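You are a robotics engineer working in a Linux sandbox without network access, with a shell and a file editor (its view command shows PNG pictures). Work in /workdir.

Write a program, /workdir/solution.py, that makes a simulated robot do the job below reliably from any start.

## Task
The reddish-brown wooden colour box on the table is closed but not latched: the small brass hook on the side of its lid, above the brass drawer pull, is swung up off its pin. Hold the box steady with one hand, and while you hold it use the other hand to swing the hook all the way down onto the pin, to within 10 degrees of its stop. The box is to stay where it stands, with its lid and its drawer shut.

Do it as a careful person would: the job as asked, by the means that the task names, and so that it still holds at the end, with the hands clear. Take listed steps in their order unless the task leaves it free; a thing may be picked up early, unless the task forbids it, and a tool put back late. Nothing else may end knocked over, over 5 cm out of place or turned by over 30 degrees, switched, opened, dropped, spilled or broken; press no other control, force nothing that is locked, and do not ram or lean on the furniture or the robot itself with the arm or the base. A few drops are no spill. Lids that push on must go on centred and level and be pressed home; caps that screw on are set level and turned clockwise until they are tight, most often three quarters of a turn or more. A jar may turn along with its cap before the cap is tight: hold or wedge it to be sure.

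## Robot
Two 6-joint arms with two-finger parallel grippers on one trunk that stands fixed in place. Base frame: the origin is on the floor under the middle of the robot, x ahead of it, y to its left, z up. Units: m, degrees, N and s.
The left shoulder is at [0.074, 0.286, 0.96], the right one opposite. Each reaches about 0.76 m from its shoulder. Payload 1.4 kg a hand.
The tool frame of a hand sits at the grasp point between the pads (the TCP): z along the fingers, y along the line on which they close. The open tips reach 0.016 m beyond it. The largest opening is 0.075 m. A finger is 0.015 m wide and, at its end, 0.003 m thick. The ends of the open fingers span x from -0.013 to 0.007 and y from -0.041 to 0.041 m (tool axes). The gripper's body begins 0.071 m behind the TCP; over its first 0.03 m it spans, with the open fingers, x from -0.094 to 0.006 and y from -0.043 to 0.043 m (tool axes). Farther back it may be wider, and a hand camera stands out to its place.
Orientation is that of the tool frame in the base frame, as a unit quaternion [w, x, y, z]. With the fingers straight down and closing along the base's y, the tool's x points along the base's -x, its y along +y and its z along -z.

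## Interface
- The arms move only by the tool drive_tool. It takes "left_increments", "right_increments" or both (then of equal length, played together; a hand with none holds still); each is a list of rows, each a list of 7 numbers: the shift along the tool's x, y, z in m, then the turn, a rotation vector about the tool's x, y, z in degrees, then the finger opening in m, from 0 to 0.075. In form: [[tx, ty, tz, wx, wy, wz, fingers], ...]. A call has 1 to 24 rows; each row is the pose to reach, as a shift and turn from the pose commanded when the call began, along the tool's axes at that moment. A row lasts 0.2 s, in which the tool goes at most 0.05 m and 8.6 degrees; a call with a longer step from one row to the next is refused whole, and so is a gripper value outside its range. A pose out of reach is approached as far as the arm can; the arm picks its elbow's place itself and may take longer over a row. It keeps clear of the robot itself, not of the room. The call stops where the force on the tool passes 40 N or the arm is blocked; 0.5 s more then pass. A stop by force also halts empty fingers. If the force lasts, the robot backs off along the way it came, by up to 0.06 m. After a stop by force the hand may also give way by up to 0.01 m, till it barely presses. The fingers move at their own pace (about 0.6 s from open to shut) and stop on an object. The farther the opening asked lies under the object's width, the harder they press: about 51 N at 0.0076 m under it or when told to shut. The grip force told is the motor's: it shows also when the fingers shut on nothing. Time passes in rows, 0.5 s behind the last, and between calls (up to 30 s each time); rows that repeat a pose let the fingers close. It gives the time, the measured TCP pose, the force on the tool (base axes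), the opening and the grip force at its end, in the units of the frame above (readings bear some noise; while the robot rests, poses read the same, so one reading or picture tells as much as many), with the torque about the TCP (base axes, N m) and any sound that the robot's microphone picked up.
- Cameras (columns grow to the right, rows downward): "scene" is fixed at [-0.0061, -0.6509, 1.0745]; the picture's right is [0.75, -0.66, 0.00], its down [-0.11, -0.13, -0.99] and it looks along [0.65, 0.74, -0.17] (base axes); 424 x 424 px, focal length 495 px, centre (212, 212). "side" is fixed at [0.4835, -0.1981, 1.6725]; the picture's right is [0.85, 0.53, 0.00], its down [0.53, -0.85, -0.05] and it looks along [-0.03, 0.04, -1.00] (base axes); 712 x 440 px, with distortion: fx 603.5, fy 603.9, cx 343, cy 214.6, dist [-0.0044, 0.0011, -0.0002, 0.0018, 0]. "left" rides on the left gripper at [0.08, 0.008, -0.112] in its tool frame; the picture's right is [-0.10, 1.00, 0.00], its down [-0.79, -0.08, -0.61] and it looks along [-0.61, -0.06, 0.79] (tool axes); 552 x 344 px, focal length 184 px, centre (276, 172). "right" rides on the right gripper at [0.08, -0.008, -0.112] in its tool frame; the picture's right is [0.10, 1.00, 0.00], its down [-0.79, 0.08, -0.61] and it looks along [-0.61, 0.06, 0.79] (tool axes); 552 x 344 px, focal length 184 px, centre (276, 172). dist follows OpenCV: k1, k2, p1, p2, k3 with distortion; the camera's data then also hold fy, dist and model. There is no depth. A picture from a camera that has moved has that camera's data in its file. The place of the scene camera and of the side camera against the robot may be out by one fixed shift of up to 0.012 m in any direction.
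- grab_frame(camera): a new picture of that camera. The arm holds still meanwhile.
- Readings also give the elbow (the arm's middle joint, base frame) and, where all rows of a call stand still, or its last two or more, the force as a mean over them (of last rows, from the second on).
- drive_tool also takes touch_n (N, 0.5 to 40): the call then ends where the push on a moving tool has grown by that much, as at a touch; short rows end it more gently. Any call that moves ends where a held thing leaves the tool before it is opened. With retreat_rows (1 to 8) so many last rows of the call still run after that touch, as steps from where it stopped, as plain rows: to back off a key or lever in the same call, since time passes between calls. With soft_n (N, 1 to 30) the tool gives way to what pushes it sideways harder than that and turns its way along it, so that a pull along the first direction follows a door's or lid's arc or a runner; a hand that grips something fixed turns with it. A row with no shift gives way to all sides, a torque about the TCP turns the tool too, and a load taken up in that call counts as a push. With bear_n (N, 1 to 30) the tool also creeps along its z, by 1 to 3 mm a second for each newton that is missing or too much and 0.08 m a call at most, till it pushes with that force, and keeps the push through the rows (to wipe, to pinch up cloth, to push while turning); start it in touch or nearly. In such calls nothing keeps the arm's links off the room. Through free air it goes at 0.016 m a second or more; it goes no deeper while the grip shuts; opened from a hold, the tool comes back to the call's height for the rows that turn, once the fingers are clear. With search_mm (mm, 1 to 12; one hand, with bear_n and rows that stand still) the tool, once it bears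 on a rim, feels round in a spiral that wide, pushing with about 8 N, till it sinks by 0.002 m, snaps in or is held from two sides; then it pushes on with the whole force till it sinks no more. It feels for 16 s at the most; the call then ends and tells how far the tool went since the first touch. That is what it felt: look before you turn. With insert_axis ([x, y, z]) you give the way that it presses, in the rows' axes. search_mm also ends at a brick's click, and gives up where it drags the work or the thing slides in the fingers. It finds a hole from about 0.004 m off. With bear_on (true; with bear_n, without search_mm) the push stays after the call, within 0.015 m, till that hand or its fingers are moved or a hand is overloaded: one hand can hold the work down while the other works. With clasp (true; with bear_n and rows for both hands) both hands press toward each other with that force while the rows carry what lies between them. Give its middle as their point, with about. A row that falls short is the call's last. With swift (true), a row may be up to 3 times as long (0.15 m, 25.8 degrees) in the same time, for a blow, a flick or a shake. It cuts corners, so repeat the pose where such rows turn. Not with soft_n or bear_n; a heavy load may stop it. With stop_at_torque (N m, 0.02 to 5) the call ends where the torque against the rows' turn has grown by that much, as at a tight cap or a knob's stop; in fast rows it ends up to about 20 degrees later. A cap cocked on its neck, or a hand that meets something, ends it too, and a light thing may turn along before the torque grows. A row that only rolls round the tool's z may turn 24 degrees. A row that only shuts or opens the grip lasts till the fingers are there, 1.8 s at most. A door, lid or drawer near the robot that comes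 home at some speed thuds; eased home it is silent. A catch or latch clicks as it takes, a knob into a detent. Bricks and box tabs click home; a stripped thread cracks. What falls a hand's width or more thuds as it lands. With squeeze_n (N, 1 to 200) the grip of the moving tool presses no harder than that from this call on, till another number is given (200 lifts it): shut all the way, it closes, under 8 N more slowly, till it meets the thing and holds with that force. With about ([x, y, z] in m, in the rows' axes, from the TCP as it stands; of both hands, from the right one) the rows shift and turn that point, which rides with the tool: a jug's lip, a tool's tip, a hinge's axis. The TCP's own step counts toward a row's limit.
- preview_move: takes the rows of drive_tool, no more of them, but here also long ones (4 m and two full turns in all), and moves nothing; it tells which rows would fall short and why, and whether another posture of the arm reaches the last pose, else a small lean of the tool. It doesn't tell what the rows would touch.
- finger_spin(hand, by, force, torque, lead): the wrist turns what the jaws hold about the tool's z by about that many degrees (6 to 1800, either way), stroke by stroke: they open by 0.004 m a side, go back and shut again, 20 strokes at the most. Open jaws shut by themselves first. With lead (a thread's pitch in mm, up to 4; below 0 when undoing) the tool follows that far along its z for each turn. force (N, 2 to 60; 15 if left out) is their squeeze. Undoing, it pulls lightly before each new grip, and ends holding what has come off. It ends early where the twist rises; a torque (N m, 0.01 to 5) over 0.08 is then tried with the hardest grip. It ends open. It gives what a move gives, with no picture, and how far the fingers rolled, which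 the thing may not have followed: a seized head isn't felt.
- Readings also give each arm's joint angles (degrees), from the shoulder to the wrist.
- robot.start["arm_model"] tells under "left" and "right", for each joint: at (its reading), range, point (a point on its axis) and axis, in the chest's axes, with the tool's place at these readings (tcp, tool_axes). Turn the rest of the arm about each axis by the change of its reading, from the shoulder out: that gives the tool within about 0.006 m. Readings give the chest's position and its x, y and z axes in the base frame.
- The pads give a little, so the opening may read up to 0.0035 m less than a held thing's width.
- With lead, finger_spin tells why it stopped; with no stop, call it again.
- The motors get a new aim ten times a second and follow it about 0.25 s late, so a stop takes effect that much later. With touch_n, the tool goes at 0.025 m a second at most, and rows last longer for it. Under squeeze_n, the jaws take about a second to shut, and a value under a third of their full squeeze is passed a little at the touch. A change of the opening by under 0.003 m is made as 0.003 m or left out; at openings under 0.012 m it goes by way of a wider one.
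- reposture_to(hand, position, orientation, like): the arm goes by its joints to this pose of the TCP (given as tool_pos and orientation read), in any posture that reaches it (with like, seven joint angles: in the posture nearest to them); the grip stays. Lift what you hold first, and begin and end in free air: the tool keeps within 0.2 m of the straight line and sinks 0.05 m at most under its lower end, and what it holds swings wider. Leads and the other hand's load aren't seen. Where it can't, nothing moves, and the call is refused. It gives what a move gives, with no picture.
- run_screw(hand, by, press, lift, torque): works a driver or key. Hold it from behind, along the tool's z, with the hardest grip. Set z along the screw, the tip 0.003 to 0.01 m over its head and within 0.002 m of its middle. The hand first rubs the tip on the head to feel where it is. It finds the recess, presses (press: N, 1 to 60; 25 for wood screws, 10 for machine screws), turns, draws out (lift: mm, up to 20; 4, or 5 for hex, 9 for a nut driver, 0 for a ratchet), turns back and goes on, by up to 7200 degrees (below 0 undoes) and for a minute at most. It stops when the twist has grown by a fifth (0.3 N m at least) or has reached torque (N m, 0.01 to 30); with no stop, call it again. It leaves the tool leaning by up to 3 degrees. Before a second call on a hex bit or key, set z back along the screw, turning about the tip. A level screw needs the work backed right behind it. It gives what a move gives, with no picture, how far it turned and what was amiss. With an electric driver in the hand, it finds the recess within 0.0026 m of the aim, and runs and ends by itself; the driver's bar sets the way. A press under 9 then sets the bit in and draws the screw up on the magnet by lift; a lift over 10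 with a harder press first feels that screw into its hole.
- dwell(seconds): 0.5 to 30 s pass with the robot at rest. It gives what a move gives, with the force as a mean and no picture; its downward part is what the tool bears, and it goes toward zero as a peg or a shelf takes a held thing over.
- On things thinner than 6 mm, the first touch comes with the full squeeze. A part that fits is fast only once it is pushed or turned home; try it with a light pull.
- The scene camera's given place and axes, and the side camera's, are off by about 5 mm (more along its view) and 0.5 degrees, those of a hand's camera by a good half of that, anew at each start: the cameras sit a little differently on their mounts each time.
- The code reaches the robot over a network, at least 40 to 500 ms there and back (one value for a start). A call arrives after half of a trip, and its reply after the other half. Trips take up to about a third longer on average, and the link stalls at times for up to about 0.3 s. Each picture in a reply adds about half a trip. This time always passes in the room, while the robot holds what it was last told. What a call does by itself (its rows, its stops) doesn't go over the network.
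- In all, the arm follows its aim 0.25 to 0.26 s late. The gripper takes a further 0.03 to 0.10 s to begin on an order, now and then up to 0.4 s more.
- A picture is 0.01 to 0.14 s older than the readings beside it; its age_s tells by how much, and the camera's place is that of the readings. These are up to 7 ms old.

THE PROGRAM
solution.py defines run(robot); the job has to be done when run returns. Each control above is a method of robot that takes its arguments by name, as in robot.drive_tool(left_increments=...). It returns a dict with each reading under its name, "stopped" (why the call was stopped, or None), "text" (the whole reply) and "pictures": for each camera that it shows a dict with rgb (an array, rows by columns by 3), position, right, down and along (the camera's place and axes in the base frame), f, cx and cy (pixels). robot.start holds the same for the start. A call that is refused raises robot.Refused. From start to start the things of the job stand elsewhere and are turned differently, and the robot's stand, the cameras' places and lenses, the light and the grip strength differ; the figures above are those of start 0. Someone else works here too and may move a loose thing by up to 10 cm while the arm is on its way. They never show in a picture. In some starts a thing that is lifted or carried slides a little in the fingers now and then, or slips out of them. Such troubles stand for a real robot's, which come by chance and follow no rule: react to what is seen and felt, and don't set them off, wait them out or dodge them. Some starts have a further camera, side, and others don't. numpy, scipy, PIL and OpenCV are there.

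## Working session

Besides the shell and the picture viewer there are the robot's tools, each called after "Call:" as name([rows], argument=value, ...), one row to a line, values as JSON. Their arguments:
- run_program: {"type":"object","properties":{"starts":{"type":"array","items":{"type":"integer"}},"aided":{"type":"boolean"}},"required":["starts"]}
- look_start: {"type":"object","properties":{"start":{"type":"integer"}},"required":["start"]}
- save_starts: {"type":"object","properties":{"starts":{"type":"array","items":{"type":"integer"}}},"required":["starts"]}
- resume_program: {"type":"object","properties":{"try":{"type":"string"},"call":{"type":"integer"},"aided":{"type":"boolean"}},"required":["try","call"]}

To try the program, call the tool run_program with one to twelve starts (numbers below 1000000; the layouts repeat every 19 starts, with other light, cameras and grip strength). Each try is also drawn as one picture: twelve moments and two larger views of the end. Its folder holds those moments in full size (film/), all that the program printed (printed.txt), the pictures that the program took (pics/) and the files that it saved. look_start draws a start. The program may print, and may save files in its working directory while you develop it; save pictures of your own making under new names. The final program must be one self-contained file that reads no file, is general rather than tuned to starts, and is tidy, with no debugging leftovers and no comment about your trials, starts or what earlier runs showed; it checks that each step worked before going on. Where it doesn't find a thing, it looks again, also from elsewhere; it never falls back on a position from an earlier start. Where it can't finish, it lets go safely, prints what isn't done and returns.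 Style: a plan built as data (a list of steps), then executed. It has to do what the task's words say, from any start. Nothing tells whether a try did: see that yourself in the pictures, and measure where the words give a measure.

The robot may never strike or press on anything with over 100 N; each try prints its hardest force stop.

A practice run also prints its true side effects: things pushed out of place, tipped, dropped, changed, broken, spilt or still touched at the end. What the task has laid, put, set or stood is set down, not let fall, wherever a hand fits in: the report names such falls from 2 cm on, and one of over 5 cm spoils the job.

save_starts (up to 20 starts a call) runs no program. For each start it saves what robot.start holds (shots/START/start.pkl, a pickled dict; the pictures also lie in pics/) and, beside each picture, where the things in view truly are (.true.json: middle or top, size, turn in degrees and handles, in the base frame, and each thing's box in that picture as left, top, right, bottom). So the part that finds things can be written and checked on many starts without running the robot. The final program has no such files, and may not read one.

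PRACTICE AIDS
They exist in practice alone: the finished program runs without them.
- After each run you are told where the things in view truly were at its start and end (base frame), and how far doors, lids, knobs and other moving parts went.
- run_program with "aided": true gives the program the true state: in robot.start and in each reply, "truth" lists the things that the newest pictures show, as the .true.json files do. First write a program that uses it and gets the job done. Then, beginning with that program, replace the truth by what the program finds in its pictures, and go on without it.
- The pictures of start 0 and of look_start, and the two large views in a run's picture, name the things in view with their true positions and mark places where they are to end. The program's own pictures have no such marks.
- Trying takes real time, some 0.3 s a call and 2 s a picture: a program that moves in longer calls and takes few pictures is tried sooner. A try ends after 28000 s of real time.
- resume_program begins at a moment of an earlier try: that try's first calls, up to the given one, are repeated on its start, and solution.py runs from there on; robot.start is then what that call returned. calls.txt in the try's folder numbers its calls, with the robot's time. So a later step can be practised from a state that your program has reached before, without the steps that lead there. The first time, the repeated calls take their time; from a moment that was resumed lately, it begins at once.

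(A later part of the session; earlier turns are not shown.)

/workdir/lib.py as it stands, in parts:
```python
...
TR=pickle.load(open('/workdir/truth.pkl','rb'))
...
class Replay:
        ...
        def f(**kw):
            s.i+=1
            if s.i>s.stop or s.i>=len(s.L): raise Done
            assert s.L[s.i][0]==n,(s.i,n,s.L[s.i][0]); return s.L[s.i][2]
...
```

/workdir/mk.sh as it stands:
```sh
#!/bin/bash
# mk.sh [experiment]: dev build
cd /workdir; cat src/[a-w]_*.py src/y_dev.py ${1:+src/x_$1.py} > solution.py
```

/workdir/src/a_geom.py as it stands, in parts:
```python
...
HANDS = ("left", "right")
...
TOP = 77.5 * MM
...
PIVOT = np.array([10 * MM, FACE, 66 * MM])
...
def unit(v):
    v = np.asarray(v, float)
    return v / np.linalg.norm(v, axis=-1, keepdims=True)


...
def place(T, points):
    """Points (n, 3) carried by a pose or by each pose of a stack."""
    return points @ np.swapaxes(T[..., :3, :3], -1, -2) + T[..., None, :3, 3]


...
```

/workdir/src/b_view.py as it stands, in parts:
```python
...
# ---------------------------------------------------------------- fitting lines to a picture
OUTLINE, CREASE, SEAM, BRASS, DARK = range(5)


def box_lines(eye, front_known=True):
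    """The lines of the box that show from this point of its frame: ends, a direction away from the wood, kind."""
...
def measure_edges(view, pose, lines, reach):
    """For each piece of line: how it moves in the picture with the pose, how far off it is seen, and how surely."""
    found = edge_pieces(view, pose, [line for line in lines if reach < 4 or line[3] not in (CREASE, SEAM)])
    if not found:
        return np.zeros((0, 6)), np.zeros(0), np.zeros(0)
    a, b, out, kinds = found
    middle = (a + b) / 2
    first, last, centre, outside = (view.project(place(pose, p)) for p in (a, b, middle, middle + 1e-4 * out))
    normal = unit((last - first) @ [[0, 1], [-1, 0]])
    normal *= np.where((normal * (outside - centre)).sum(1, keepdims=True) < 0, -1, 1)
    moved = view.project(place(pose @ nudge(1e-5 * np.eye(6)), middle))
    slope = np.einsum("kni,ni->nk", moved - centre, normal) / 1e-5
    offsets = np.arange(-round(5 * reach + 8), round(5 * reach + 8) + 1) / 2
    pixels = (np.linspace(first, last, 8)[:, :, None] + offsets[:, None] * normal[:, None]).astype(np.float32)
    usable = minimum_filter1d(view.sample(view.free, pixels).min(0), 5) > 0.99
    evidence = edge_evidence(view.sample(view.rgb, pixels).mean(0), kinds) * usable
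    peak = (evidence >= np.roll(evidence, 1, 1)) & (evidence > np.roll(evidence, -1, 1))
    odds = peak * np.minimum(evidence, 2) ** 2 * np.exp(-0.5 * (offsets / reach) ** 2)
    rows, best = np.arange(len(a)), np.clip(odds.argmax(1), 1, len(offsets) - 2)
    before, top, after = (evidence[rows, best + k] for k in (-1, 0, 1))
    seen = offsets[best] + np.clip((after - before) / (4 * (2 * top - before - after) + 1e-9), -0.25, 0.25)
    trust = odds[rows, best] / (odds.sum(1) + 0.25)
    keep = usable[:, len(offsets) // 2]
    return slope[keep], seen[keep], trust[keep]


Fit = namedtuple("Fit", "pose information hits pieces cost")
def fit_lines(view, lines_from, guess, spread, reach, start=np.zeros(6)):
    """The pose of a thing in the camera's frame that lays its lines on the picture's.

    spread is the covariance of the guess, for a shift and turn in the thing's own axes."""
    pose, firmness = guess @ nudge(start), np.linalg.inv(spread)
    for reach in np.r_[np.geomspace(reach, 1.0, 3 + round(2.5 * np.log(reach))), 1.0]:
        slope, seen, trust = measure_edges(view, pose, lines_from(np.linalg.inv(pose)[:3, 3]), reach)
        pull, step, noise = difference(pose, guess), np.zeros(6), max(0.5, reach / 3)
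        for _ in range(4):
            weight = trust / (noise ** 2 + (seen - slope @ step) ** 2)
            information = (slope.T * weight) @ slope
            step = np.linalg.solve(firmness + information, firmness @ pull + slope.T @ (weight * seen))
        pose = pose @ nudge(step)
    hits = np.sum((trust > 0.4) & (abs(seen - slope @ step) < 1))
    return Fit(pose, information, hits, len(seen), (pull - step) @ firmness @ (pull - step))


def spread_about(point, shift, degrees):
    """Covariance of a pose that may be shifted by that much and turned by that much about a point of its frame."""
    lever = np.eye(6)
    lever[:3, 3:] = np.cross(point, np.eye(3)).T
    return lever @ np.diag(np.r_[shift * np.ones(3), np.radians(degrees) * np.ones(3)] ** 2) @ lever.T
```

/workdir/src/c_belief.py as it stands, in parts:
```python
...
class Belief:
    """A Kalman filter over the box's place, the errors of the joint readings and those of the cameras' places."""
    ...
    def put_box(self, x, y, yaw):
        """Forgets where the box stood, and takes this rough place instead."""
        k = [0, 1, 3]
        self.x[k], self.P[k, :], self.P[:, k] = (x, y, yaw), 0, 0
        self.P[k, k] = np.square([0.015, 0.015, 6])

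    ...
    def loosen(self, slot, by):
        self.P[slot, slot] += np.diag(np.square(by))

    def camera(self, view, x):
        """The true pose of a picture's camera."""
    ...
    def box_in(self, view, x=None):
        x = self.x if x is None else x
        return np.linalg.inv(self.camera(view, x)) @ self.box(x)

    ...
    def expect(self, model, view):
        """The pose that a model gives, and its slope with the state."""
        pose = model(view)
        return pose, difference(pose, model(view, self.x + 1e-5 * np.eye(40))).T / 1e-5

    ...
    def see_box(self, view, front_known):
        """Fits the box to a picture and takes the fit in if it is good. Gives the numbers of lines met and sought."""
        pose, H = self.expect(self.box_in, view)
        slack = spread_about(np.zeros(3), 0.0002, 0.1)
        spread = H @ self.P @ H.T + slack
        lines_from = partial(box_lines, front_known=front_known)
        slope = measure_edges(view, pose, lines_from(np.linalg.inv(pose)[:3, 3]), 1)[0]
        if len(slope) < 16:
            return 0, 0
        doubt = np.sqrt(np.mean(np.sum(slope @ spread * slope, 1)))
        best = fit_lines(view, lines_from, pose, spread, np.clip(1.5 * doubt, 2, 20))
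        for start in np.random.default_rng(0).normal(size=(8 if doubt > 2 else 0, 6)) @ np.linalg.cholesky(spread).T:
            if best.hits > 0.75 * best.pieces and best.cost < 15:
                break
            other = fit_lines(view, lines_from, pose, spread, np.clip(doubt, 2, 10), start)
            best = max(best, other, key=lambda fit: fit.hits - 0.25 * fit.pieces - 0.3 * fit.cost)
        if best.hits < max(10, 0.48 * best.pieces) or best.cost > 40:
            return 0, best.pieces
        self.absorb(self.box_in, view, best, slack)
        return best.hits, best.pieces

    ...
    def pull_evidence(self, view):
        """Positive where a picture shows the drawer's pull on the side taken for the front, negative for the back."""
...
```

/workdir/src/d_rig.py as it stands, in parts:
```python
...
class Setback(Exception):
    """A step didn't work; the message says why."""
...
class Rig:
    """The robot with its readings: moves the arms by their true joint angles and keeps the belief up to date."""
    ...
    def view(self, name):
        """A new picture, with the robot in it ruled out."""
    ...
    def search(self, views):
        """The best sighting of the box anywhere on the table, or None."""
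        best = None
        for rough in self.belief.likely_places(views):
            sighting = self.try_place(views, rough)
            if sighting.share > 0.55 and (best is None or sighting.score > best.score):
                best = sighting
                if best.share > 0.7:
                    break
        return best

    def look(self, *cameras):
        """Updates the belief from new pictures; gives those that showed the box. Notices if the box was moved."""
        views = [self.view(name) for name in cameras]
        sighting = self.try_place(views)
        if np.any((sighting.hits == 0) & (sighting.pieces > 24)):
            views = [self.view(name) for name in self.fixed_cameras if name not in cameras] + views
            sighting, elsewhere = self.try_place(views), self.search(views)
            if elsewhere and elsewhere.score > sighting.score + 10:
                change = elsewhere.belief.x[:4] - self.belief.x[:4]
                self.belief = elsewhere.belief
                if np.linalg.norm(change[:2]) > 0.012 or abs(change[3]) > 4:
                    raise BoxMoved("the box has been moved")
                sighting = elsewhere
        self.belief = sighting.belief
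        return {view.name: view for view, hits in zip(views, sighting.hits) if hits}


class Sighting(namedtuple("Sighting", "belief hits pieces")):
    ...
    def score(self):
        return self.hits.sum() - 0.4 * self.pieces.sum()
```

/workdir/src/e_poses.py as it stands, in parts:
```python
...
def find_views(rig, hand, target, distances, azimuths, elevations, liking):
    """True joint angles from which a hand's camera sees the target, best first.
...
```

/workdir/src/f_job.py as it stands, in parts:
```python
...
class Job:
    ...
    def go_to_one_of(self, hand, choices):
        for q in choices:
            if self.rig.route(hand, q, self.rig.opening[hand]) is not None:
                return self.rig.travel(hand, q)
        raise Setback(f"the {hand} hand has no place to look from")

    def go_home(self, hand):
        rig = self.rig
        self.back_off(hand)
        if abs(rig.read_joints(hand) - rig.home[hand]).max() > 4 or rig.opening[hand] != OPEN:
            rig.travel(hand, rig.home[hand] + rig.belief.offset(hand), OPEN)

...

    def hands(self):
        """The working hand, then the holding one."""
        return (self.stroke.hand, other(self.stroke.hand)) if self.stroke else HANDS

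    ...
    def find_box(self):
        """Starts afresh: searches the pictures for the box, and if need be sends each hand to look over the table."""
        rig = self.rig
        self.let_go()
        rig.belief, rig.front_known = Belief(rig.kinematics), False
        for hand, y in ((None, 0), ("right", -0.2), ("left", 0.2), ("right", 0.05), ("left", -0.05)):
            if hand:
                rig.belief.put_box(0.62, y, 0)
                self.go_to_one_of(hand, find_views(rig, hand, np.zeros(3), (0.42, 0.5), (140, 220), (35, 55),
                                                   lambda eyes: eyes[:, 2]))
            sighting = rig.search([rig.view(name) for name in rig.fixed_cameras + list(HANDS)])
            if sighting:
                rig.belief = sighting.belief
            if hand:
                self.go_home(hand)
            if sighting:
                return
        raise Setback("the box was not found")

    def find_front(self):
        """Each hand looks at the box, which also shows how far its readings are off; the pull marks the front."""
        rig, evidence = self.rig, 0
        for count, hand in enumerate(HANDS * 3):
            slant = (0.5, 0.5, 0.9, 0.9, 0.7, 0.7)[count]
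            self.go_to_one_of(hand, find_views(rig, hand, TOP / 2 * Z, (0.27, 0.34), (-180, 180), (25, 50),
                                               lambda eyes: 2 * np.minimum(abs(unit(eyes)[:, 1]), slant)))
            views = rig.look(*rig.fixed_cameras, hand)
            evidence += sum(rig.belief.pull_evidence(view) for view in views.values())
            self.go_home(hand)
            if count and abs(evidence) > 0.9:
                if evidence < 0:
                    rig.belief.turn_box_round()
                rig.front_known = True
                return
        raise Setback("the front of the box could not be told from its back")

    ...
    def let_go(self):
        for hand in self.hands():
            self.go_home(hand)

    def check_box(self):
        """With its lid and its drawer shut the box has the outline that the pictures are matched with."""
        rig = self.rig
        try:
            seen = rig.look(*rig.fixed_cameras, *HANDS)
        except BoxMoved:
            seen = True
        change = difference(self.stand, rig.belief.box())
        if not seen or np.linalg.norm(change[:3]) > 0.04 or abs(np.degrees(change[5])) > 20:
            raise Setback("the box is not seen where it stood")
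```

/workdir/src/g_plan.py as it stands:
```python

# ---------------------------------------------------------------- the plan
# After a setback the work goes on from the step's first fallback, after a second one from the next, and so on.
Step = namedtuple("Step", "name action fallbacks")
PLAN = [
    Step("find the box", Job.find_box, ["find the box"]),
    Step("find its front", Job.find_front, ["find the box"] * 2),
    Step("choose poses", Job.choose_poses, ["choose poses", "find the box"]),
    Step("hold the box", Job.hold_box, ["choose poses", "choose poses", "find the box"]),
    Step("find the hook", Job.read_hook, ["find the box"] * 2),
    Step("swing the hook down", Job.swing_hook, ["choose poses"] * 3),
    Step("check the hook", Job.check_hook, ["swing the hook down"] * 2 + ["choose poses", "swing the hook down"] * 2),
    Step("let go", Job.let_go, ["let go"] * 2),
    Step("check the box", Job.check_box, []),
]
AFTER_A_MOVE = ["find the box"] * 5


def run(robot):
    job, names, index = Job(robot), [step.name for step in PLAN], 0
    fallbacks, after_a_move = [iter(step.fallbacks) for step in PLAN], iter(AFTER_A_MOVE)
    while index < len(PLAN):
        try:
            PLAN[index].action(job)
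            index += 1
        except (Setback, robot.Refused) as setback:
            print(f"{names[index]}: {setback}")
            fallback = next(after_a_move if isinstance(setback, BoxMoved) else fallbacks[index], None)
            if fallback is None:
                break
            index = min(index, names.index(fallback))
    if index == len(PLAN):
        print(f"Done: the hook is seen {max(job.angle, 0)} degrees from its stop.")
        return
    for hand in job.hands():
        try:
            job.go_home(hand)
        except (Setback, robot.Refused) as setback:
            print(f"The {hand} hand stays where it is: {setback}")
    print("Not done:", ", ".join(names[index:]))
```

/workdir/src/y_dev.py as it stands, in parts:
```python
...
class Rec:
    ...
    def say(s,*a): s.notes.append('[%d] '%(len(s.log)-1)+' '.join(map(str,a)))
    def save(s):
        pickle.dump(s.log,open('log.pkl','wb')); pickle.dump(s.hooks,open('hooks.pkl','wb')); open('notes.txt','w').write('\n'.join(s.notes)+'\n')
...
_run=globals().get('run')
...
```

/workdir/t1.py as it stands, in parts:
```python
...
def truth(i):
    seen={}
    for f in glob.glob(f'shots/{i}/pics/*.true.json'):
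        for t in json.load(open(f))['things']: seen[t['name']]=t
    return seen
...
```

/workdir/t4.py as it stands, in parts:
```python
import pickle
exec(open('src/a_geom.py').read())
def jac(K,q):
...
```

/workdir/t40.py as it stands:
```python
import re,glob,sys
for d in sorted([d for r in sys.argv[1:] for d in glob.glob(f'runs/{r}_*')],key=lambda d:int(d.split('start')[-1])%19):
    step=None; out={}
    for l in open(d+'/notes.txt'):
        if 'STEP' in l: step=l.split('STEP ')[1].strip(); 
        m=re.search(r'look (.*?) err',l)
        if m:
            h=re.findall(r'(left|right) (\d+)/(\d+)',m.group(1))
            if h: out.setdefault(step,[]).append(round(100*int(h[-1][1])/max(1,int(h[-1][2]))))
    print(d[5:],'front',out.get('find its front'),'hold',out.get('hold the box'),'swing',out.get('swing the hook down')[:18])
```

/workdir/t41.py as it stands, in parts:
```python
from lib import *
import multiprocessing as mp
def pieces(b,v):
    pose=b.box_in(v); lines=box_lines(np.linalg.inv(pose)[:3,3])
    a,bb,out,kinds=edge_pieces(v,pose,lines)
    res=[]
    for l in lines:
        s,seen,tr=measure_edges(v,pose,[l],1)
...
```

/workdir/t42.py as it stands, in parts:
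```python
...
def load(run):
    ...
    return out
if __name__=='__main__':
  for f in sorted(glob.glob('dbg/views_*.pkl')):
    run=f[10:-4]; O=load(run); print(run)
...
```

View /workdir/dbg/a.png

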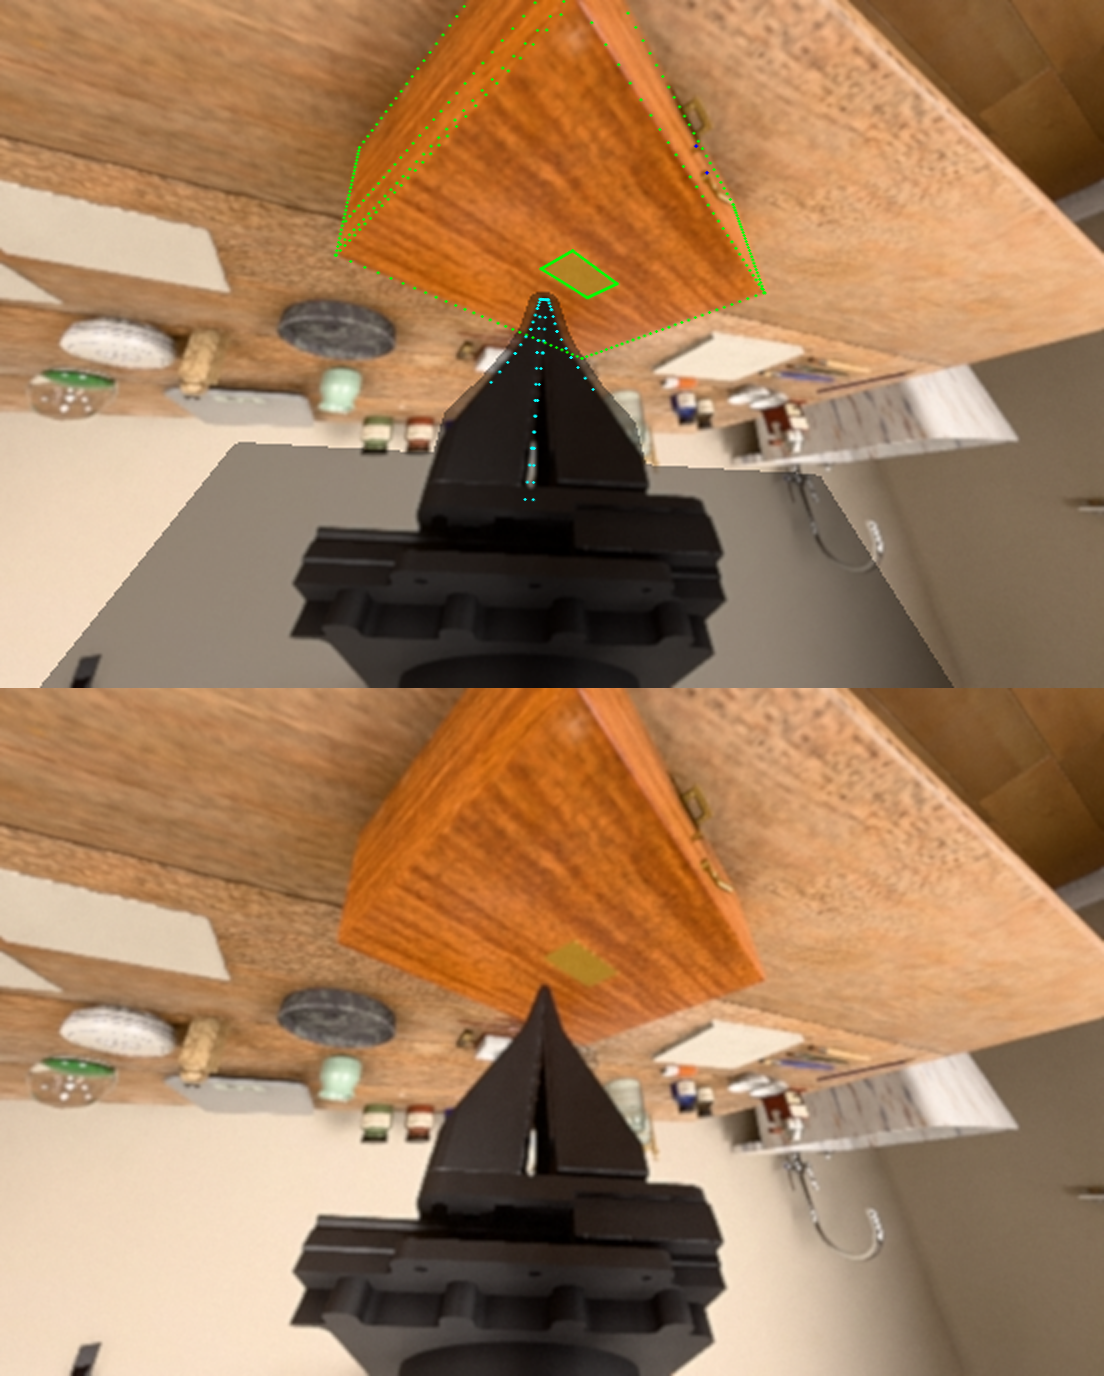

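```bash
cd /workdir; cat > t43.py <<'EOF'
from lib import *
import lib
from t42 import load
from t41 import pieces
import multiprocessing as mp
def counts(v,pose,front=True):
    c=np.zeros((4,2))
    for l in box_lines(np.linalg.inv(pose)[:3,3],front):
        s,seen,tr=measure_edges(v,pose,[l],1); c[l[3]]+=[((tr>.4)&(abs(seen)<1)).sum(),len(seen)]
    return c
def job(run):
    O=load(run); rng=np.random.default_rng(1); rows=[]
    for k in list(O)[::2]:
        b0,v=O[k]
        for trial in range(3):
            b=copy.deepcopy(b0); went=rng.choice([3,100]); sd=np.array([0.2,0.1,0.1,0.2,0.2,0.2])+went*np.repeat([0.004,0.01],3)
            b.loosen(Belief.JOINTS[v.name],sd); b.x[Belief.JOINTS[v.name]]+=rng.normal(size=6)*sd*0.7; b.loosen(Belief.BOX,[0.0007,0.0007,0,0.2])
            d=0 if trial==0 else rng.uniform(0.015,0.1); a=rng.uniform(0,7); b.x[[0,1,3]]+=[d*np.cos(a),d*np.sin(a),rng.uniform(-1,1)*d*150]
            got=[]; f=lib.fit_lines
            pose,H=b.expect(b.box_in,v); slack=spread_about(np.zeros(3),0.0002,0.1); spread=H@b.P@H.T+slack
            slope=measure_edges(v,pose,box_lines(np.linalg.inv(pose)[:3,3]),1)[0]
            if len(slope)<16: continue
            doubt=np.sqrt(np.mean(np.sum(slope@spread*slope,1)))
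            best=fit_lines(v,box_lines,pose,spread,np.clip(1.5*doubt,2,20))
            for start in np.random.default_rng(0).normal(size=(8 if doubt>2 else 0,6))@np.linalg.cholesky(spread).T:
                if best.hits>0.75*best.pieces and best.cost<15: break
                o=fit_lines(v,box_lines,pose,spread,np.clip(doubt,2,10),start); best=max(best,o,key=lambda fit:fit.hits-0.25*fit.pieces-0.3*fit.cost)
            err=np.linalg.norm(place(best.pose,PIVOT[None])-place(b0.box_in(v),PIVOT[None]))
            rows.append(np.r_[d,went,err,best.cost,counts(v,best.pose).ravel()])
    return np.array(rows)
if __name__=='__main__':
    with mp.Pool(2) as p: R=np.vstack(p.map(job,[f[10:-4] for f in sorted(glob.glob('dbg/views_*.pkl'))]))
    np.save('dbg/shares.npy',R)
EOF
time python3 t43.py; cat > t44.py <<'EOF'
import numpy as np
np.set_printoptions(precision=2,suppress=True,linewidth=200)
R=np.load('dbg/shares.npy'); ok=R[:,3]<40; good=(R[:,2]<0.004)&ok; bad=(R[:,2]>0.008)&ok
H=R[:,4::2]; N=R[:,5::2]; print(len(R),good.sum(),bad.sum(),'true-start but wrong',((R[:,0]==0)&(R[:,2]>0.004)).sum(),(R[:,0]==0).sum())
for w in ([1,1,1,1],[1,.6,.3,1],[1,.5,.25,.5],[1,.3,.1,1],[1,0,0,1]):
    w=np.array(w)
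    for mode in ('miss','both'):
        s=H.sum(1)/(H.sum(1)+(N-H)@w+1e-9) if mode=='miss' else H@w/(N@w+1e-9)
        print(w,mode,'good',np.percentile(s[good],[0,2,5,10,50]),'bad',np.percentile(s[bad],[50,80,90,95,98,100]))
EOF
python3 t44.py
```

```text
345 121 221 true-start but wrong 1 115
[1 1 1 1] miss good [0.26 0.49 0.51 0.52 0.68] bad [0.18 0.31 0.41 0.46 0.52 0.64]
[1 1 1 1] both good [0.26 0.49 0.51 0.52 0.68] bad [0.18 0.31 0.41 0.46 0.52 0.64]
[1.  0.6 0.3 1. ] miss good [0.35 0.61 0.63 0.65 0.81] bad [0.25 0.4  0.51 0.56 0.65 0.67]
[1.  0.6 0.3 1. ] both good [0.31 0.5  0.53 0.59 0.76] bad [0.18 0.3  0.41 0.46 0.54 0.61]
[1.   0.5  0.25 0.5 ] miss good [0.38 0.66 0.66 0.7  0.84] bad [0.27 0.43 0.54 0.6  0.67 0.72]
[1.   0.5  0.25 0.5 ] both good [0.32 0.53 0.56 0.61 0.77] bad [0.18 0.32 0.43 0.48 0.55 0.63]
[1.  0.3 0.1 1. ] miss good [0.42 0.66 0.69 0.73 0.88] bad [0.3  0.46 0.56 0.62 0.71 0.74]
[1.  0.3 0.1 1. ] both good [0.35 0.48 0.54 0.63 0.81] bad [0.17 0.3  0.42 0.49 0.55 0.68]
[1 0 0 1] miss good [0.49 0.69 0.73 0.78 0.93] bad [0.35 0.5  0.62 0.69 0.75 0.84]
[1 0 0 1] both good [0.39 0.45 0.54 0.63 0.84] bad [0.16 0.32 0.44 0.53 0.63 0.76]
real	2m23.201s
user	4m1.536s
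sys	0m1.675s
```

```bash
cd /workdir; python3 - <<'EOF'
def edit(p,*pairs):
    s=open(p).read()
    for a,b in pairs:
        assert s.count(a)==1,(p,a,s.count(a)); s=s.replace(a,b)
    open(p,'w').write(s)
edit('src/b_view.py',
('''OUTLINE, CREASE, SEAM, BRASS, DARK = range(5)
''','''OUTLINE, CREASE, SEAM, BRASS, DARK = range(5)
MISSED = np.array([1, 0.6, 0.3, 1, 1])  # how much a missed piece of each kind counts: creases and seams are faint
'''),
('''    """For each piece of line: how it moves in the picture with the pose, how far off it is seen, and how surely."""''',
 '''    """For each piece of line: how it moves in the picture with the pose, how far off it shows, how surely, its kind."""'''),
('''        return np.zeros((0, 6)), np.zeros(0), np.zeros(0)
''','''        return np.zeros((0, 6)), np.zeros(0), np.zeros(0), np.zeros(0, int)
'''),
('return slope[keep], seen[keep], trust[keep]','return slope[keep], seen[keep], trust[keep], kinds[keep]'),
('slope, seen, trust = measure_edges','slope, seen, trust, kinds = measure_edges'),
('''    hits = np.sum((trust > 0.4) & (abs(seen - slope @ step) < 1))
    return Fit(pose, information, hits, len(seen), (pull - step) @ firmness @ (pull - step))
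''','''    met = (trust > 0.4) & (abs(seen - slope @ step) < 1)
    cost = (pull - step) @ firmness @ (pull - step)
    return Fit(pose, information, met.sum(), met.sum() + MISSED[kinds[~met]].sum(), cost)
'''))
edit('src/c_belief.py',
('best.hits > 0.75 * best.pieces and','best.hits > 0.83 * best.pieces and'),
('fit.hits - 0.25 * fit.pieces','fit.hits - 0.3 * fit.pieces'),
('max(10, 0.48 * best.pieces)','max(10, 0.54 * best.pieces)'))
edit('src/d_rig.py',
('sighting.share > 0.55 and','sighting.share > 0.6 and'),
('best.share > 0.7:','best.share > 0.78:'),
('(sighting.pieces > 24)','(sighting.pieces > 18)'),
('0.4 * self.pieces.sum()','0.46 * self.pieces.sum()'))
edit('src/f_job.py',
('''    def hands(self):''','''    def survey(self, hand, squareness=0.5):
        """Sends a hand to look at the whole box, more or less squarely at its front or back. Gives the pictures."""
        self.go_to_one_of(hand, find_views(self.rig, hand, TOP / 2 * Z, (0.27, 0.34), (-180, 180), (25, 50),
                                           lambda eyes: 2 * np.minimum(abs(unit(eyes)[:, 1]), squareness)))
        views = self.rig.look(*self.rig.fixed_cameras, hand)
        self.go_home(hand)
        return views

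    def hands(self):'''),
('''        for count, hand in enumerate(HANDS * 3):
            slant = (0.5, 0.5, 0.9, 0.9, 0.7, 0.7)[count]
            self.go_to_one_of(hand, find_views(rig, hand, TOP / 2 * Z, (0.27, 0.34), (-180, 180), (25, 50),
                                               lambda eyes: 2 * np.minimum(abs(unit(eyes)[:, 1]), slant)))
            views = rig.look(*rig.fixed_cameras, hand)
            evidence += sum(rig.belief.pull_evidence(view) for view in views.values())
            self.go_home(hand)
''','''        for count, (squareness, hand) in enumerate(itertools.product((0.5, 0.9, 0.7), HANDS)):
            evidence += sum(rig.belief.pull_evidence(view) for view in self.survey(hand, squareness).values())
'''),
('''            if hand:
                rig.belief.put_box(0.62, y, 0)
''','''            if hand:
                rig.belief.put_box(0.62, y, 0)  # a stand-in that marks the patch of table to look at
'''),
('''            seen = rig.look(*rig.fixed_cameras, *HANDS)
''','''            seen = rig.look(*rig.fixed_cameras) or any(self.survey(hand) for hand in HANDS)
'''))
EOF
sed -i 's/s,seen,tr=measure_edges/s,seen,tr,_=measure_edges/' t41.py t43.py
cat t11.py; cat > t45.py <<'EOF'
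from lib import *
import multiprocessing as mp, time
class Fake:
    def __init__(s,st): s.start=st
    def grab_frame(s,camera): return s.start
def job(a):
    i,side=a; st=pickle.load(open(f'shots/{i}/start.pkl','rb'))
    if not side: st['pictures'].pop('side')
    rig=Rig(Fake(st)); t=time.time(); s=rig.search([rig.view(n) for n in rig.fixed_cameras+list(HANDS)])
    if not s: return f'{i} {side} NONE'
    x=s.belief.x; return f'{i} {side} err {(x[:3]-TR[i][:3])*1e3} {(x[3]-TR[i][3]+90)%180-90:.1f} share {s.share:.2f} {s.hits} {s.pieces} {time.time()-t:.0f}s'
if __name__=='__main__':
    with mp.Pool(2) as p:
        for r in p.map(job,[(i,s) for s in (1,0) for i in range(19)]): print(r)
EOF
python3 t45.py
```

```text
from lib import *
import copy,time
for i in range(19):
    st=pickle.load(open(f'shots/{i}/start.pkl','rb')); K={h:Kinematics(st,h) for h in HANDS}
    for cams in (('side','scene','left','right'),('scene','left','right')):
        t=time.time(); bel=Belief(K); V=[mkview(bel,n,st['pictures'][n],st) for n in cams]; out=[]
        for pl in bel.likely_places(V):
            b=copy.deepcopy(bel); b.put_box(*pl); r=[b.see_box(v,False) for v in V]; out.append((sum(x[0]-0.4*x[1] for x in r),r,b,pl))
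            if sum(x[0] for x in r)>0.7*sum(x[1] for x in r)+5: break
        n,r,b,pl=max(out,key=lambda o:o[0]); ev=[]
        for v in [v for v,x in zip(V,r) if x[0]>20]:
            LAST[:]=[]; e=b.pull_evidence(v)
            if LAST: ev.append('%s %.2f(%.2f,%.2f)'%(v.name[:2],e*(1 if abs((b.x[3]-TR[i][3]+180)%360-180)<90 else -1),*LAST[1:]))
        print(i,len(cams),[int(o[0]) for o in out],' '.join('%d/%d'%x for x in r),((b.x[:3]-TR[i][:3])*1e3).round(),round((b.x[3]-TR[i][3]+90)%180-90,1),ev,'%.1fs'%(time.time()-t))
0 1 err [ 9.74  3.61 -1.12] -0.1 share 0.91 [46. 53.  0.  0.] [47.  53.9  0.   0. ] 3s
1 1 err [ 8.13 -4.62 -5.66] -0.2 share 0.79 [28. 51.  0.  0.] [30. 62.  0.  0.] 4s
2 1 err [ 4.02  3.22 -1.74] -0.4 share 0.83 [42. 77.  0.  0.] [44.8 77.6 12.6  0. ] 4s
3 1 err [ 6.51  0.25 -4.55] -0.3 share 0.87 [52. 74.  0.  0.] [55.9 81.7  0.   0. ] 3s
4 1 err [ 6.4   6.33 -4.86] -0.2 share 0.83 [46. 46.  0.  0.] [50.4 52.3  0.   0. ] 3s
5 1 err [8.31 1.33 0.38] -0.2 share 0.84 [47. 40.  0.  0.] [51.2 44.2  0.   0. ] 3s
6 1 err [ 9.44  3.64 -3.02] 0.0 share 0.89 [47. 42.  0.  0.] [48.  44.1  0.   0. ] 3s
7 1 err [-9.5  -1.4  -2.26] 0.0 share 0.90 [38. 77.  0.  0.] [38.  81.6  0.   0. ] 3s
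8 1 err [-5.27  0.48  1.47] -0.3 share 0.85 [45. 54.  0.  0.] [50.5 57.6  0.   0. ] 3s
9 1 err [ 7.11 -8.18 -1.96] -0.4 share 0.77 [39. 51.  0.  0.] [44.5 63.8  0.   0. ] 11s
10 1 err [6.82 8.74 1.94] 0.5 share 0.81 [50. 67. 14.  0.] [57.9 79.7 16.1  0. ] 4s
11 1 err [ 7.96 -5.27 -1.58] 0.2 share 0.83 [48. 55.  0. 12.] [50.  64.3  0.  15.9] 4s
12 1 err [-8.84  0.49 -2.81] -0.1 share 0.90 [53. 76.  0.  0.] [57.8 78.1  0.   0. ] 3s
13 1 err [-0.92 -5.31  2.32] -0.1 share 0.77 [43. 59.  0.  0.] [52.4 72.6  0.   0. ] 13s
14 1 err [ 0.69 -5.86  1.65] 0.2 share 0.83 [46. 67.  0.  0.] [50.2 77.8  0.   0. ] 3s
15 1 err [ 2.7   7.72 -0.42] 0.1 share 0.89 [39. 44.  0.  0.] [39.  46.4  0.   0. ] 3s
16 1 err [ 8.08 -6.69 -1.51] -0.4 share 0.89 [49. 78.  0.  0.] [55.9 79.2  0.   0. ] 3s
17 1 err [10.52 -1.14 -2.71] -0.2 share 0.83 [50. 34.  0.  0.] [52.  41.4  0.   0. ] 4s
18 1 err [ 0.34 -2.66 -0.61] -0.1 share 0.79 [46. 38.  0. 10.] [50.8 45.5  0.  14.2] 4s
0 0 err [11.37  5.07  1.77] -0.7 share 0.83 [51.  0.  0.] [53.2  0.   0. ] 2s
1 0 err [ 26.06 -18.8   -1.66] -0.4 share 0.73 [51.  0.  0.] [62.  0.  0.] 6s
2 0 err [ 4.85 -7.67  1.51] -0.3 share 0.88 [77. 10.  0.] [77.6 13.   0. ] 3s
3 0 err [13.08  1.11 -3.41] -0.2 share 0.83 [75.  0.  0.] [82.4  0.   0. ] 2s
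4 0 err [-0.21  5.95 -3.64] -0.2 share 0.76 [46.  0.  0.] [52.3  0.   0. ] 6s
5 0 err [4.15 3.8  2.31] 0.1 share 0.77 [40.  0.  0.] [44.2  0.   0. ] 5s
6 0 err [16.12 -5.72  2.32] 0.0 share 0.81 [42.  0.  0.] [44.1  0.   0. ] 2s
7 0 err [-11.14   3.15  -0.75] 0.1 share 0.86 [77.  0.  0.] [81.6  0.   0. ] 2s
8 0 err [-8.6  -4.75  1.74] -0.1 share 0.82 [54.  0.  0.] [57.9  0.   0. ] 2s
9 0 err [ -4.1  -15.94  -1.79] -0.3 share 0.71 [51.  0.  0.] [63.8  0.   0. ] 9s
10 0 err [5.68 7.56 3.92] 0.6 share 0.78 [67. 14.  0.] [79.7 16.1  0. ] 2s
11 0 err [6.8  0.67 1.71] 0.2 share 0.76 [55.  0. 13.] [64.3  0.  16.9] 10s
12 0 err [-11.71 -16.24  -1.32] 0.5 share 0.88 [76.  0.  0.] [78.1  0.   0. ] 3s
13 0 err [-1.86 -3.02  0.68] -0.4 share 0.74 [60.  0.  0.] [72.6  0.   0. ] 8s
14 0 err [ 1.6  -9.05  2.24] 0.3 share 0.78 [67.  0.  0.] [77.8  0.   0. ] 2s
15 0 err [11.92  9.71  2.27] -0.2 share 0.81 [44.  0.  0.] [46.4  0.   0. ] 2s
16 0 err [-4.76 -1.38 -0.58] -0.9 share 0.89 [77.  0.  0.] [78.8  0.   0. ] 2s
17 0 err [  3.18 -11.24   0.63] -0.3 share 0.69 [34.  0.  0.] [41.4  0.   0. ] 9s
18 0 err [-4.69 -3.04  0.87] -0.0 share 0.73 [39.  0. 11.] [46.2  0.  14.3] 10s
```

```bash
cd /workdir; python3 - <<'EOF'
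def edit(p,*pairs):
    s=open(p).read()
    for a,b in pairs:
        assert s.count(a)==1,(p,a,s.count(a)); s=s.replace(a,b)
    open(p,'w').write(s)
edit('src/f_job.py',
('''        rig, evidence = self.rig, 0
''','''        rig, evidence = self.rig, 0
        self.let_go()
'''))
edit('src/a_geom.py',
('''import copy
''','''"""Latches the wooden colour box: one hand presses on the lid while a fingertip of the other swings the hook down.

The box is found by fitting its edges to the pictures. The same fits show how far each arm's readings are off, so that
the fingertip can be led along the box's face by its own camera. The steps are listed in PLAN, at the end.
"""
import copy
'''))
open('src/g_plan.py','w').write('''

# ---------------------------------------------------------------- the plan
# After a setback the work goes on from the step's first fallback, after a second one from the next, and so on.
Step = namedtuple("Step", "name action fallbacks")
PLAN = [
    Step("find the box", Job.find_box, ["find the box"]),
    Step("find its front", Job.find_front, ["find its front", "find the box"] * 3),
    Step("choose poses", Job.choose_poses, ["choose poses", "find the box"]),
    Step("hold the box", Job.hold_box, ["find the box"] * 4),
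    Step("find the hook", Job.read_hook, ["find the box"] * 2),
    Step("swing the hook down", Job.swing_hook, ["choose poses", "find the box"] * 2),
    Step("check the hook", Job.check_hook, ["swing the hook down"] * 2 + ["find the box", "swing the hook down"] * 2),
    Step("let go", Job.let_go, ["let go"] * 2),
    Step("check the box", Job.check_box, []),
]


def run(robot):
    job, names, index = Job(robot), [step.name for step in PLAN], 0
    fallbacks = [iter(step.fallbacks) for step in PLAN]
    while index < len(PLAN):
        try:
            PLAN[index].action(job)
            index += 1
        except (Setback, robot.Refused) as setback:
            print(f"{names[index]}: {setback}")
            fallback = next(fallbacks[index], None)
            if fallback is None:
                return give_up(job, names[index:])
            index = names.index(fallback)
    print(f"Done: the hook is seen {max(job.angle, 0)} degrees from its stop.")


def give_up(job, undone):
    for hand in job.hands():
        try:
            job.go_home(hand)
        except (Setback, job.rig.robot.Refused) as setback:
            print(f"The {hand} hand stays where it is: {setback}")
    print("Not done:", ", ".join(undone))
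''')
EOF
cat src/[a-w]_*.py > /tmp/final.py; awk 'length>120{print FILENAME": "FNR": "length}' src/[a-w]_*.py; python3 -m pyflakes /tmp/final.py 2>&1 | head; python3 - <<'EOF'
import re,ast
s=open('/tmp/final.py').read(); t=ast.parse(s)
names=set()
for n in ast.walk(t):
    if isinstance(n,(ast.FunctionDef,ast.ClassDef)): names.add(n.name)
    if isinstance(n,ast.Name) and isinstance(n.ctx,ast.Store): names.add(n.id)
    if isinstance(n,ast.Attribute) and isinstance(n.ctx,ast.Store): names.add(n.attr)
    if isinstance(n,ast.alias): names.add(n.asname or n.name)
print([n for n in names if len(re.findall(r'\b'+re.escape(n)+r'\b',s))<2])
EOF
cat > src/x_sim.py <<'EOF'
def main(robot):
    """dev only: failure paths"""
    n={'search':0}; y=robot.start['left_tool_pos'][1]
    case=CASES[min(CASES,key=lambda k:np.abs(np.array(TRUE[k][:2])-robot.truth['mahogany colour box']['centre'][:2]).sum())]
    robot.say('CASE',case)
    if case=='lost':
        f=Rig.search
        def search(s,views):
            n['search']+=1
            return f(s,[v for v in views if v.name in HANDS]) if 4<=n['search']<=8 else None if n['search']<4 else f(s,views)
        Rig.search=search
    if case=='unreachable': globals()['find_strokes']=lambda rig:[]
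    if case=='stuck':
        g=Job.swing_hook
        def swing(s):
            step=Rig.step; k={'n':0}
            def st(r,h,p):
                k['n']+=1
                if k['n']==7: raise Setback('pretend')
                return step(r,h,p)
            Rig.step=st
            try: g(s)
            finally: Rig.step=step
        Job.swing_hook=swing; PLAN[5]=PLAN[5]._replace(fallbacks=['choose poses'])
    if case=='blind':
        h=Job.check_box
        def cb(s):
            s.rig.fixed_cameras=[]; h(s)
        Job.check_box=cb
    _run(robot)
TRUE={0:(.5738,-.1379),2:(.6147,.0807),4:(.6449,-.1201),6:(.5949,-.164)}
CASES={0:'lost',2:'unreachable',4:'stuck',6:'blind'}
EOF
./mk.sh sim
```

```text
python3.13: No module named pyflakes
[]
```

Call:
run_program(starts=[0,2,4,6], aided=true)

```text
start 0: the program ran to its end; ended at 235 s after 102 calls; force stops 0; side effects: none; picture: runs/022_start0/film.png
truly, at the start (base frame, m): mahogany colour box middle [0.572, -0.139, 0.789], turned -52.0 degrees; brass hook middle [0.51, -0.182, 0.825], turned to 80.0 degrees (shut 0.0, open 80.0); brass drawer pull middle [0.51, -0.188, 0.779], turned to 0.1 degrees (shut 0.0, open 85.0); colour box lid middle [0.574, -0.138, 0.832], turned to -0.0 degrees (shut 0.0, open 100.0); colour box drawer middle [0.56, -0.149, 0.771], slid to 0.0 (shut 0.0, open 0.11)
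truly, at the end (base frame, m): mahogany colour box middle [0.572, -0.139, 0.789], turned -52.0 degrees; brass hook middle [0.518, -0.192, 0.812], turned to -0.0 degrees (shut 0.0, open 80.0); brass drawer pull middle [0.51, -0.188, 0.779], turned to 1.3 degrees (shut 0.0, open 85.0); colour box lid middle [0.574, -0.138, 0.832], turned to -0.0 degrees (shut 0.0, open 100.0); colour box drawer middle [0.56, -0.149, 0.771], slid to 0.0 (shut 0.0, open 0.11)
truly, parts that move: brass hook turns from 0 (shut) to 80 (open) degrees: 80 at the start, -0 to 80 on the way, -0 at the end; brass drawer pull turns from 0 (shut) to 85 (open) degrees: 0.1 at the start, 0.1 to 1.3 on the way, 1.3 at the end; colour box lid turns from 0 (shut) to 100 (open) degrees: -0 at the start, -0 to -0 on the way, -0 at the end; colour box drawer slides from 0 (shut) to 110 (open) mm: 0 at the start, 0 to 0 on the way, 0 at the end; supply drawer slides from 0 (shut) to 320 (open) mm: 0 at the start, 0 to 0 on the way, 0 at the end; right ribbon tab turns from 0 (shut) to 50 (open) degrees: -1 at the start, -1 to -1 on the way, -1 at the end; left ribbon tab turns from 0 (shut) to 50 (open) degrees: -0 at the start, -0 to -0 on the way, -0 at the end
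Done: the hook is seen 1 degrees from its stop.

start 2: the program ran to its end; ended at 62 s after 30 calls; force stops 0; side effects: none; picture: runs/022_start2/film.png
truly, at the start (base frame, m): mahogany colour box middle [0.613, 0.079, 0.789], turned -45.0 degrees; brass hook middle [0.557, 0.03, 0.825], turned to 80.0 degrees (shut 0.0, open 80.0); brass drawer pull middle [0.557, 0.024, 0.779], turned to 0.1 degrees (shut 0.0, open 85.0); colour box lid middle [0.615, 0.081, 0.832], turned to -0.0 degrees (shut 0.0, open 100.0); colour box drawer middle [0.602, 0.068, 0.771], slid to 0.0 (shut 0.0, open 0.11)
truly, at the end (base frame, m): mahogany colour box middle [0.613, 0.079, 0.789], turned -45.0 degrees; brass hook middle [0.557, 0.03, 0.825], turned to 80.0 degrees (shut 0.0, open 80.0); brass drawer pull middle [0.557, 0.024, 0.779], turned to 0.1 degrees (shut 0.0, open 85.0); colour box lid middle [0.615, 0.081, 0.832], turned to -0.0 degrees (shut 0.0, open 100.0); colour box drawer middle [0.602, 0.068, 0.771], slid to 0.0 (shut 0.0, open 0.11)
truly, parts that move: brass hook turns from 0 (shut) to 80 (open) degrees: 80 at the start, 80 to 80 on the way, 80 at the end; brass drawer pull turns from 0 (shut) to 85 (open) degrees: 0.1 at the start, 0.1 to 0.1 on the way, 0.1 at the end; colour box lid turns from 0 (shut) to 100 (open) degrees: -0 at the start, -0 to -0 on the way, -0 at the end; colour box drawer slides from 0 (shut) to 110 (open) mm: 0 at the start, 0 to 0 on the way, 0 at the end; left ribbon tab turns from 0 (shut) to 50 (open) degrees: -0 at the start, -0 to -0 on the way, -0 at the end
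choose poses: the hook is out of reach
choose poses: the hook is out of reach
choose poses: the hook is out of reach
Not done: choose poses, hold the box, find the hook, swing the hook down, check the hook, let go, check the box

start 4: the program ran to its end; ended at 293 s after 128 calls; force stops 0; side effects: none; picture: runs/022_start4/film.png
truly, at the start (base frame, m): mahogany colour box middle [0.644, -0.122, 0.789], turned -22.0 degrees; brass hook middle [0.611, -0.19, 0.825], turned to 80.0 degrees (shut 0.0, open 80.0); brass drawer pull middle [0.614, -0.195, 0.779], turned to 0.1 degrees (shut 0.0, open 85.0); colour box lid middle [0.645, -0.12, 0.832], turned to -0.0 degrees (shut 0.0, open 100.0); colour box drawer middle [0.638, -0.137, 0.771], slid to 0.0 (shut 0.0, open 0.11)
truly, at the end (base frame, m): mahogany colour box middle [0.644, -0.122, 0.789], turned -22.0 degrees; brass hook middle [0.612, -0.19, 0.82], turned to 60.9 degrees (shut 0.0, open 80.0); brass drawer pull middle [0.614, -0.195, 0.779], turned to 1.7 degrees (shut 0.0, open 85.0); colour box lid middle [0.645, -0.12, 0.832], turned to -0.0 degrees (shut 0.0, open 100.0); colour box drawer middle [0.638, -0.137, 0.771], slid to 0.0 (shut 0.0, open 0.11)
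truly, parts that move: brass hook turns from 0 (shut) to 80 (open) degrees: 80 at the start, 60.9 to 80 on the way, 60.9 at the end; brass drawer pull turns from 0 (shut) to 85 (open) degrees: 0.1 at the start, 0.1 to 1.7 on the way, 1.7 at the end; colour box lid turns from 0 (shut) to 100 (open) degrees: -0 at the start, -0 to -0 on the way, -0 at the end; colour box drawer slides from 0 (shut) to 110 (open) mm: 0 at the start, 0 to 0 on the way, 0 at the end; right ribbon tab turns from 0 (shut) to 50 (open) degrees: -1 at the start, -1 to -1 on the way, -1 at the end; supply drawer slides from 0 (shut) to 320 (open) mm: 0 at the start, 0 to 0 on the way, 0 at the end
swing the hook down: pretend
swing the hook down: pretend
Not done: swing the hook down, check the hook, let go, check the box

start 6: the program crashed; ended at 179 s after 89 calls; force stops 0; side effects: none; picture: runs/022_start6/film.png
truly, at the start (base frame, m): mahogany colour box middle [0.593, -0.165, 0.789], turned -59.0 degrees; brass hook middle [0.526, -0.2, 0.825], turned to 80.0 degrees (shut 0.0, open 80.0); brass drawer pull middle [0.525, -0.206, 0.779], turned to 0.1 degrees (shut 0.0, open 85.0); colour box lid middle [0.595, -0.164, 0.832], turned to -0.0 degrees (shut 0.0, open 100.0); colour box drawer middle [0.579, -0.174, 0.771], slid to 0.0 (shut 0.0, open 0.11)
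truly, at the end (base frame, m): mahogany colour box middle [0.593, -0.165, 0.789], turned -59.0 degrees; brass hook middle [0.533, -0.211, 0.812], turned to -0.0 degrees (shut 0.0, open 80.0); brass drawer pull middle [0.525, -0.206, 0.779], turned to 1.3 degrees (shut 0.0, open 85.0); colour box lid middle [0.595, -0.164, 0.832], turned to -0.0 degrees (shut 0.0, open 100.0); colour box drawer middle [0.579, -0.174, 0.771], slid to 0.0 (shut 0.0, open 0.11)
truly, parts that move: brass hook turns from 0 (shut) to 80 (open) degrees: 80 at the start, -0 to 80 on the way, -0 at the end; brass drawer pull turns from 0 (shut) to 85 (open) degrees: 0.1 at the start, 0.1 to 1.3 on the way, 1.3 at the end; colour box lid turns from 0 (shut) to 100 (open) degrees: -0 at the start, -0 to -0 on the way, -0 at the end; colour box drawer slides from 0 (shut) to 110 (open) mm: 0 at the start, 0 to 0 on the way, 0 at the end; supply drawer slides from 0 (shut) to 320 (open) mm: 0 at the start, 0 to 0 on the way, 0 at the end; right ribbon tab turns from 0 (shut) to 50 (open) degrees: -1 at the start, -1 to -1 on the way, -1 at the end
Traceback (most recent call last):
  File "solution.py", line 1250, in run
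    try: (globals().get('main') or _run)(REC)
         ~~~~~~~~~~~~~~~~~~~~~~~~~~~~~~~^^^^^
  File "solution.py", line 1281, in main
    _run(robot)
    ~~~~^^^^^^^
  File "solution.py", line 1167, in run
    PLAN[index].action(job)
    ~~~~~~~~~~~~~~~~~~^^^^^
  File "solution.py", line 1242, in f
    try: getattr(Job,st.action.__name__)(job)
         ~~~~~~~~~~~~~~~~~~~~~~~~~~~~~~~^^^^^
  File "solution.py", line 1279, in cb
    s.rig.fixed_cameras=[]; h(s)
                            ~^^^
  File "solution.py", line 1138, in check_box
    seen = rig.look(*rig.fixed_cameras) or any(self.survey(hand) for hand in HANDS)
           ~~~~~~~~^^^^^^^^^^^^^^^^^^^^
  File "solution.py", line 1205, in <lambda>
    f=getattr(cls,name); setattr(cls,name,lambda self,*a,**k:g(f,self,*a,**k))
                                                             ~^^^^^^^^^^^^^^^
  File "solution.py", line 1225, in _
    h=c[-1]; t=time.process_time(); r=f(s,*c); hk=s.robot.truth.get('brass hook',{}).get('now')
      ~^^^^
IndexError: tuple index out of range
```

```bash
cd /workdir; sed -i 's/seen = rig.look(\*rig.fixed_cameras) or any/seen = rig.look(*rig.fixed_cameras, *HANDS) or any/' src/f_job.py; grep -v " step \|support\|pull " runs/022_start0/notes.txt | cut -c1-130 | sed -n '1,30p'; python3 t40.py 022 2>&1 | head
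```

```text
[0] CASE lost
[0] STEP find the box
[4] travel right [ 5.  1. 86. 63. 89.  7.]
[10] travel right [  5.  -2. 108.  74.  90.   5.]
[11] travel left [21. 14. 67. 69. 98. 53.]
[17] travel left [46. 21. 80. 79. 90. 46.]
[18] travel right [19. 13. 79. 55. 84. 20.]
[23]    try [ 53. -12. 130.] left 0/0 right 44/49
[23]    try [ 55. -12. 215.] left 0/0 right 0/48
[23]    try [ 55. -12.  35.] left 0/0 right 0/48
[23]    try [ 53. -12. 130.] left 0/0 right 44/49
[23]    try [ 56. -13. 115.] left 0/0 right 44/49
[23]    try [ 56. -12. 210.] left 0/0 right 0/48
[23] travel right [  5.  -2. 108.  75.  89.   3.]
[24] STEP find its front
[24] travel left [ 50.  38.  70.  32. 110.  59.]
[28]   look side 41/41 scene 53/53 left 56/65 err [ -1.9 -13.1  14.4] hook 80.0 0.6s
[28] travel left [48. 20. 81. 76. 92. 46.]
[29] travel right [16. 15. 90. 43. 97. -7.]
[33]   look side 28/28 scene 54/54 right 55/59 err [-1.3  0.5  0.5] hook 80.0 0.4s
[33] travel right [  5.  -1. 107.  74.  91.   5.]
[34] STEP choose poses
[34] CHOSE box [ 581.  -139.5  762.3  -51.9] right shut 40+25 [-89.  28.  10.] hold [-34.7   3.1  81.3] slant 46 off [ 1.5 -0.5  0
[34] STEP hold the box
[34] travel left [37. 58. 46. 30. 84. 12.]
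[38]   look side 36/37 scene 56/58 left 54/58 err [-4.5  2.5  2.8] hook 80.0 0.3s
[40]   look left 76/86 err [-2.3  1.2 -0.2] hook 80.0 0.2s
[42]   look left 85/90 err [-0.   0.4 -1.6] hook 80.0 0.2s
[57]   look side 36/37 scene 53/55 left 83/92 err [3.2 1.1 3.7] hook 79.8 0.4s
[58] STEP find the hook
022_start0 front [86, 93] hold [93, 88, 94, 90] swing [86, 82, 86, 87, 84, 82, 84, 81, 84, 77, 76, 76, 78]
Traceback (most recent call last):
  File "/workdir/t40.py", line 10, in <module>
    print(d[5:],'front',out.get('find its front'),'hold',out.get('hold the box'),'swing',out.get('swing the hook down')[:18])
                                                                                         ~~~~~~~~~~~~~~~~~~~~~~~~~~~~~~^^^^^
TypeError: 'NoneType' object is not subscriptable
```

```bash
cd /workdir; cat src/[a-w]_*.py > solution.py; python3 -c "import ast;ast.parse(open('solution.py').read())"; grep -n "truth\|pickle\|open(" solution.py; wc -l solution.py; cp solution.py old/final_a.py
```

```text
1184 solution.py
```

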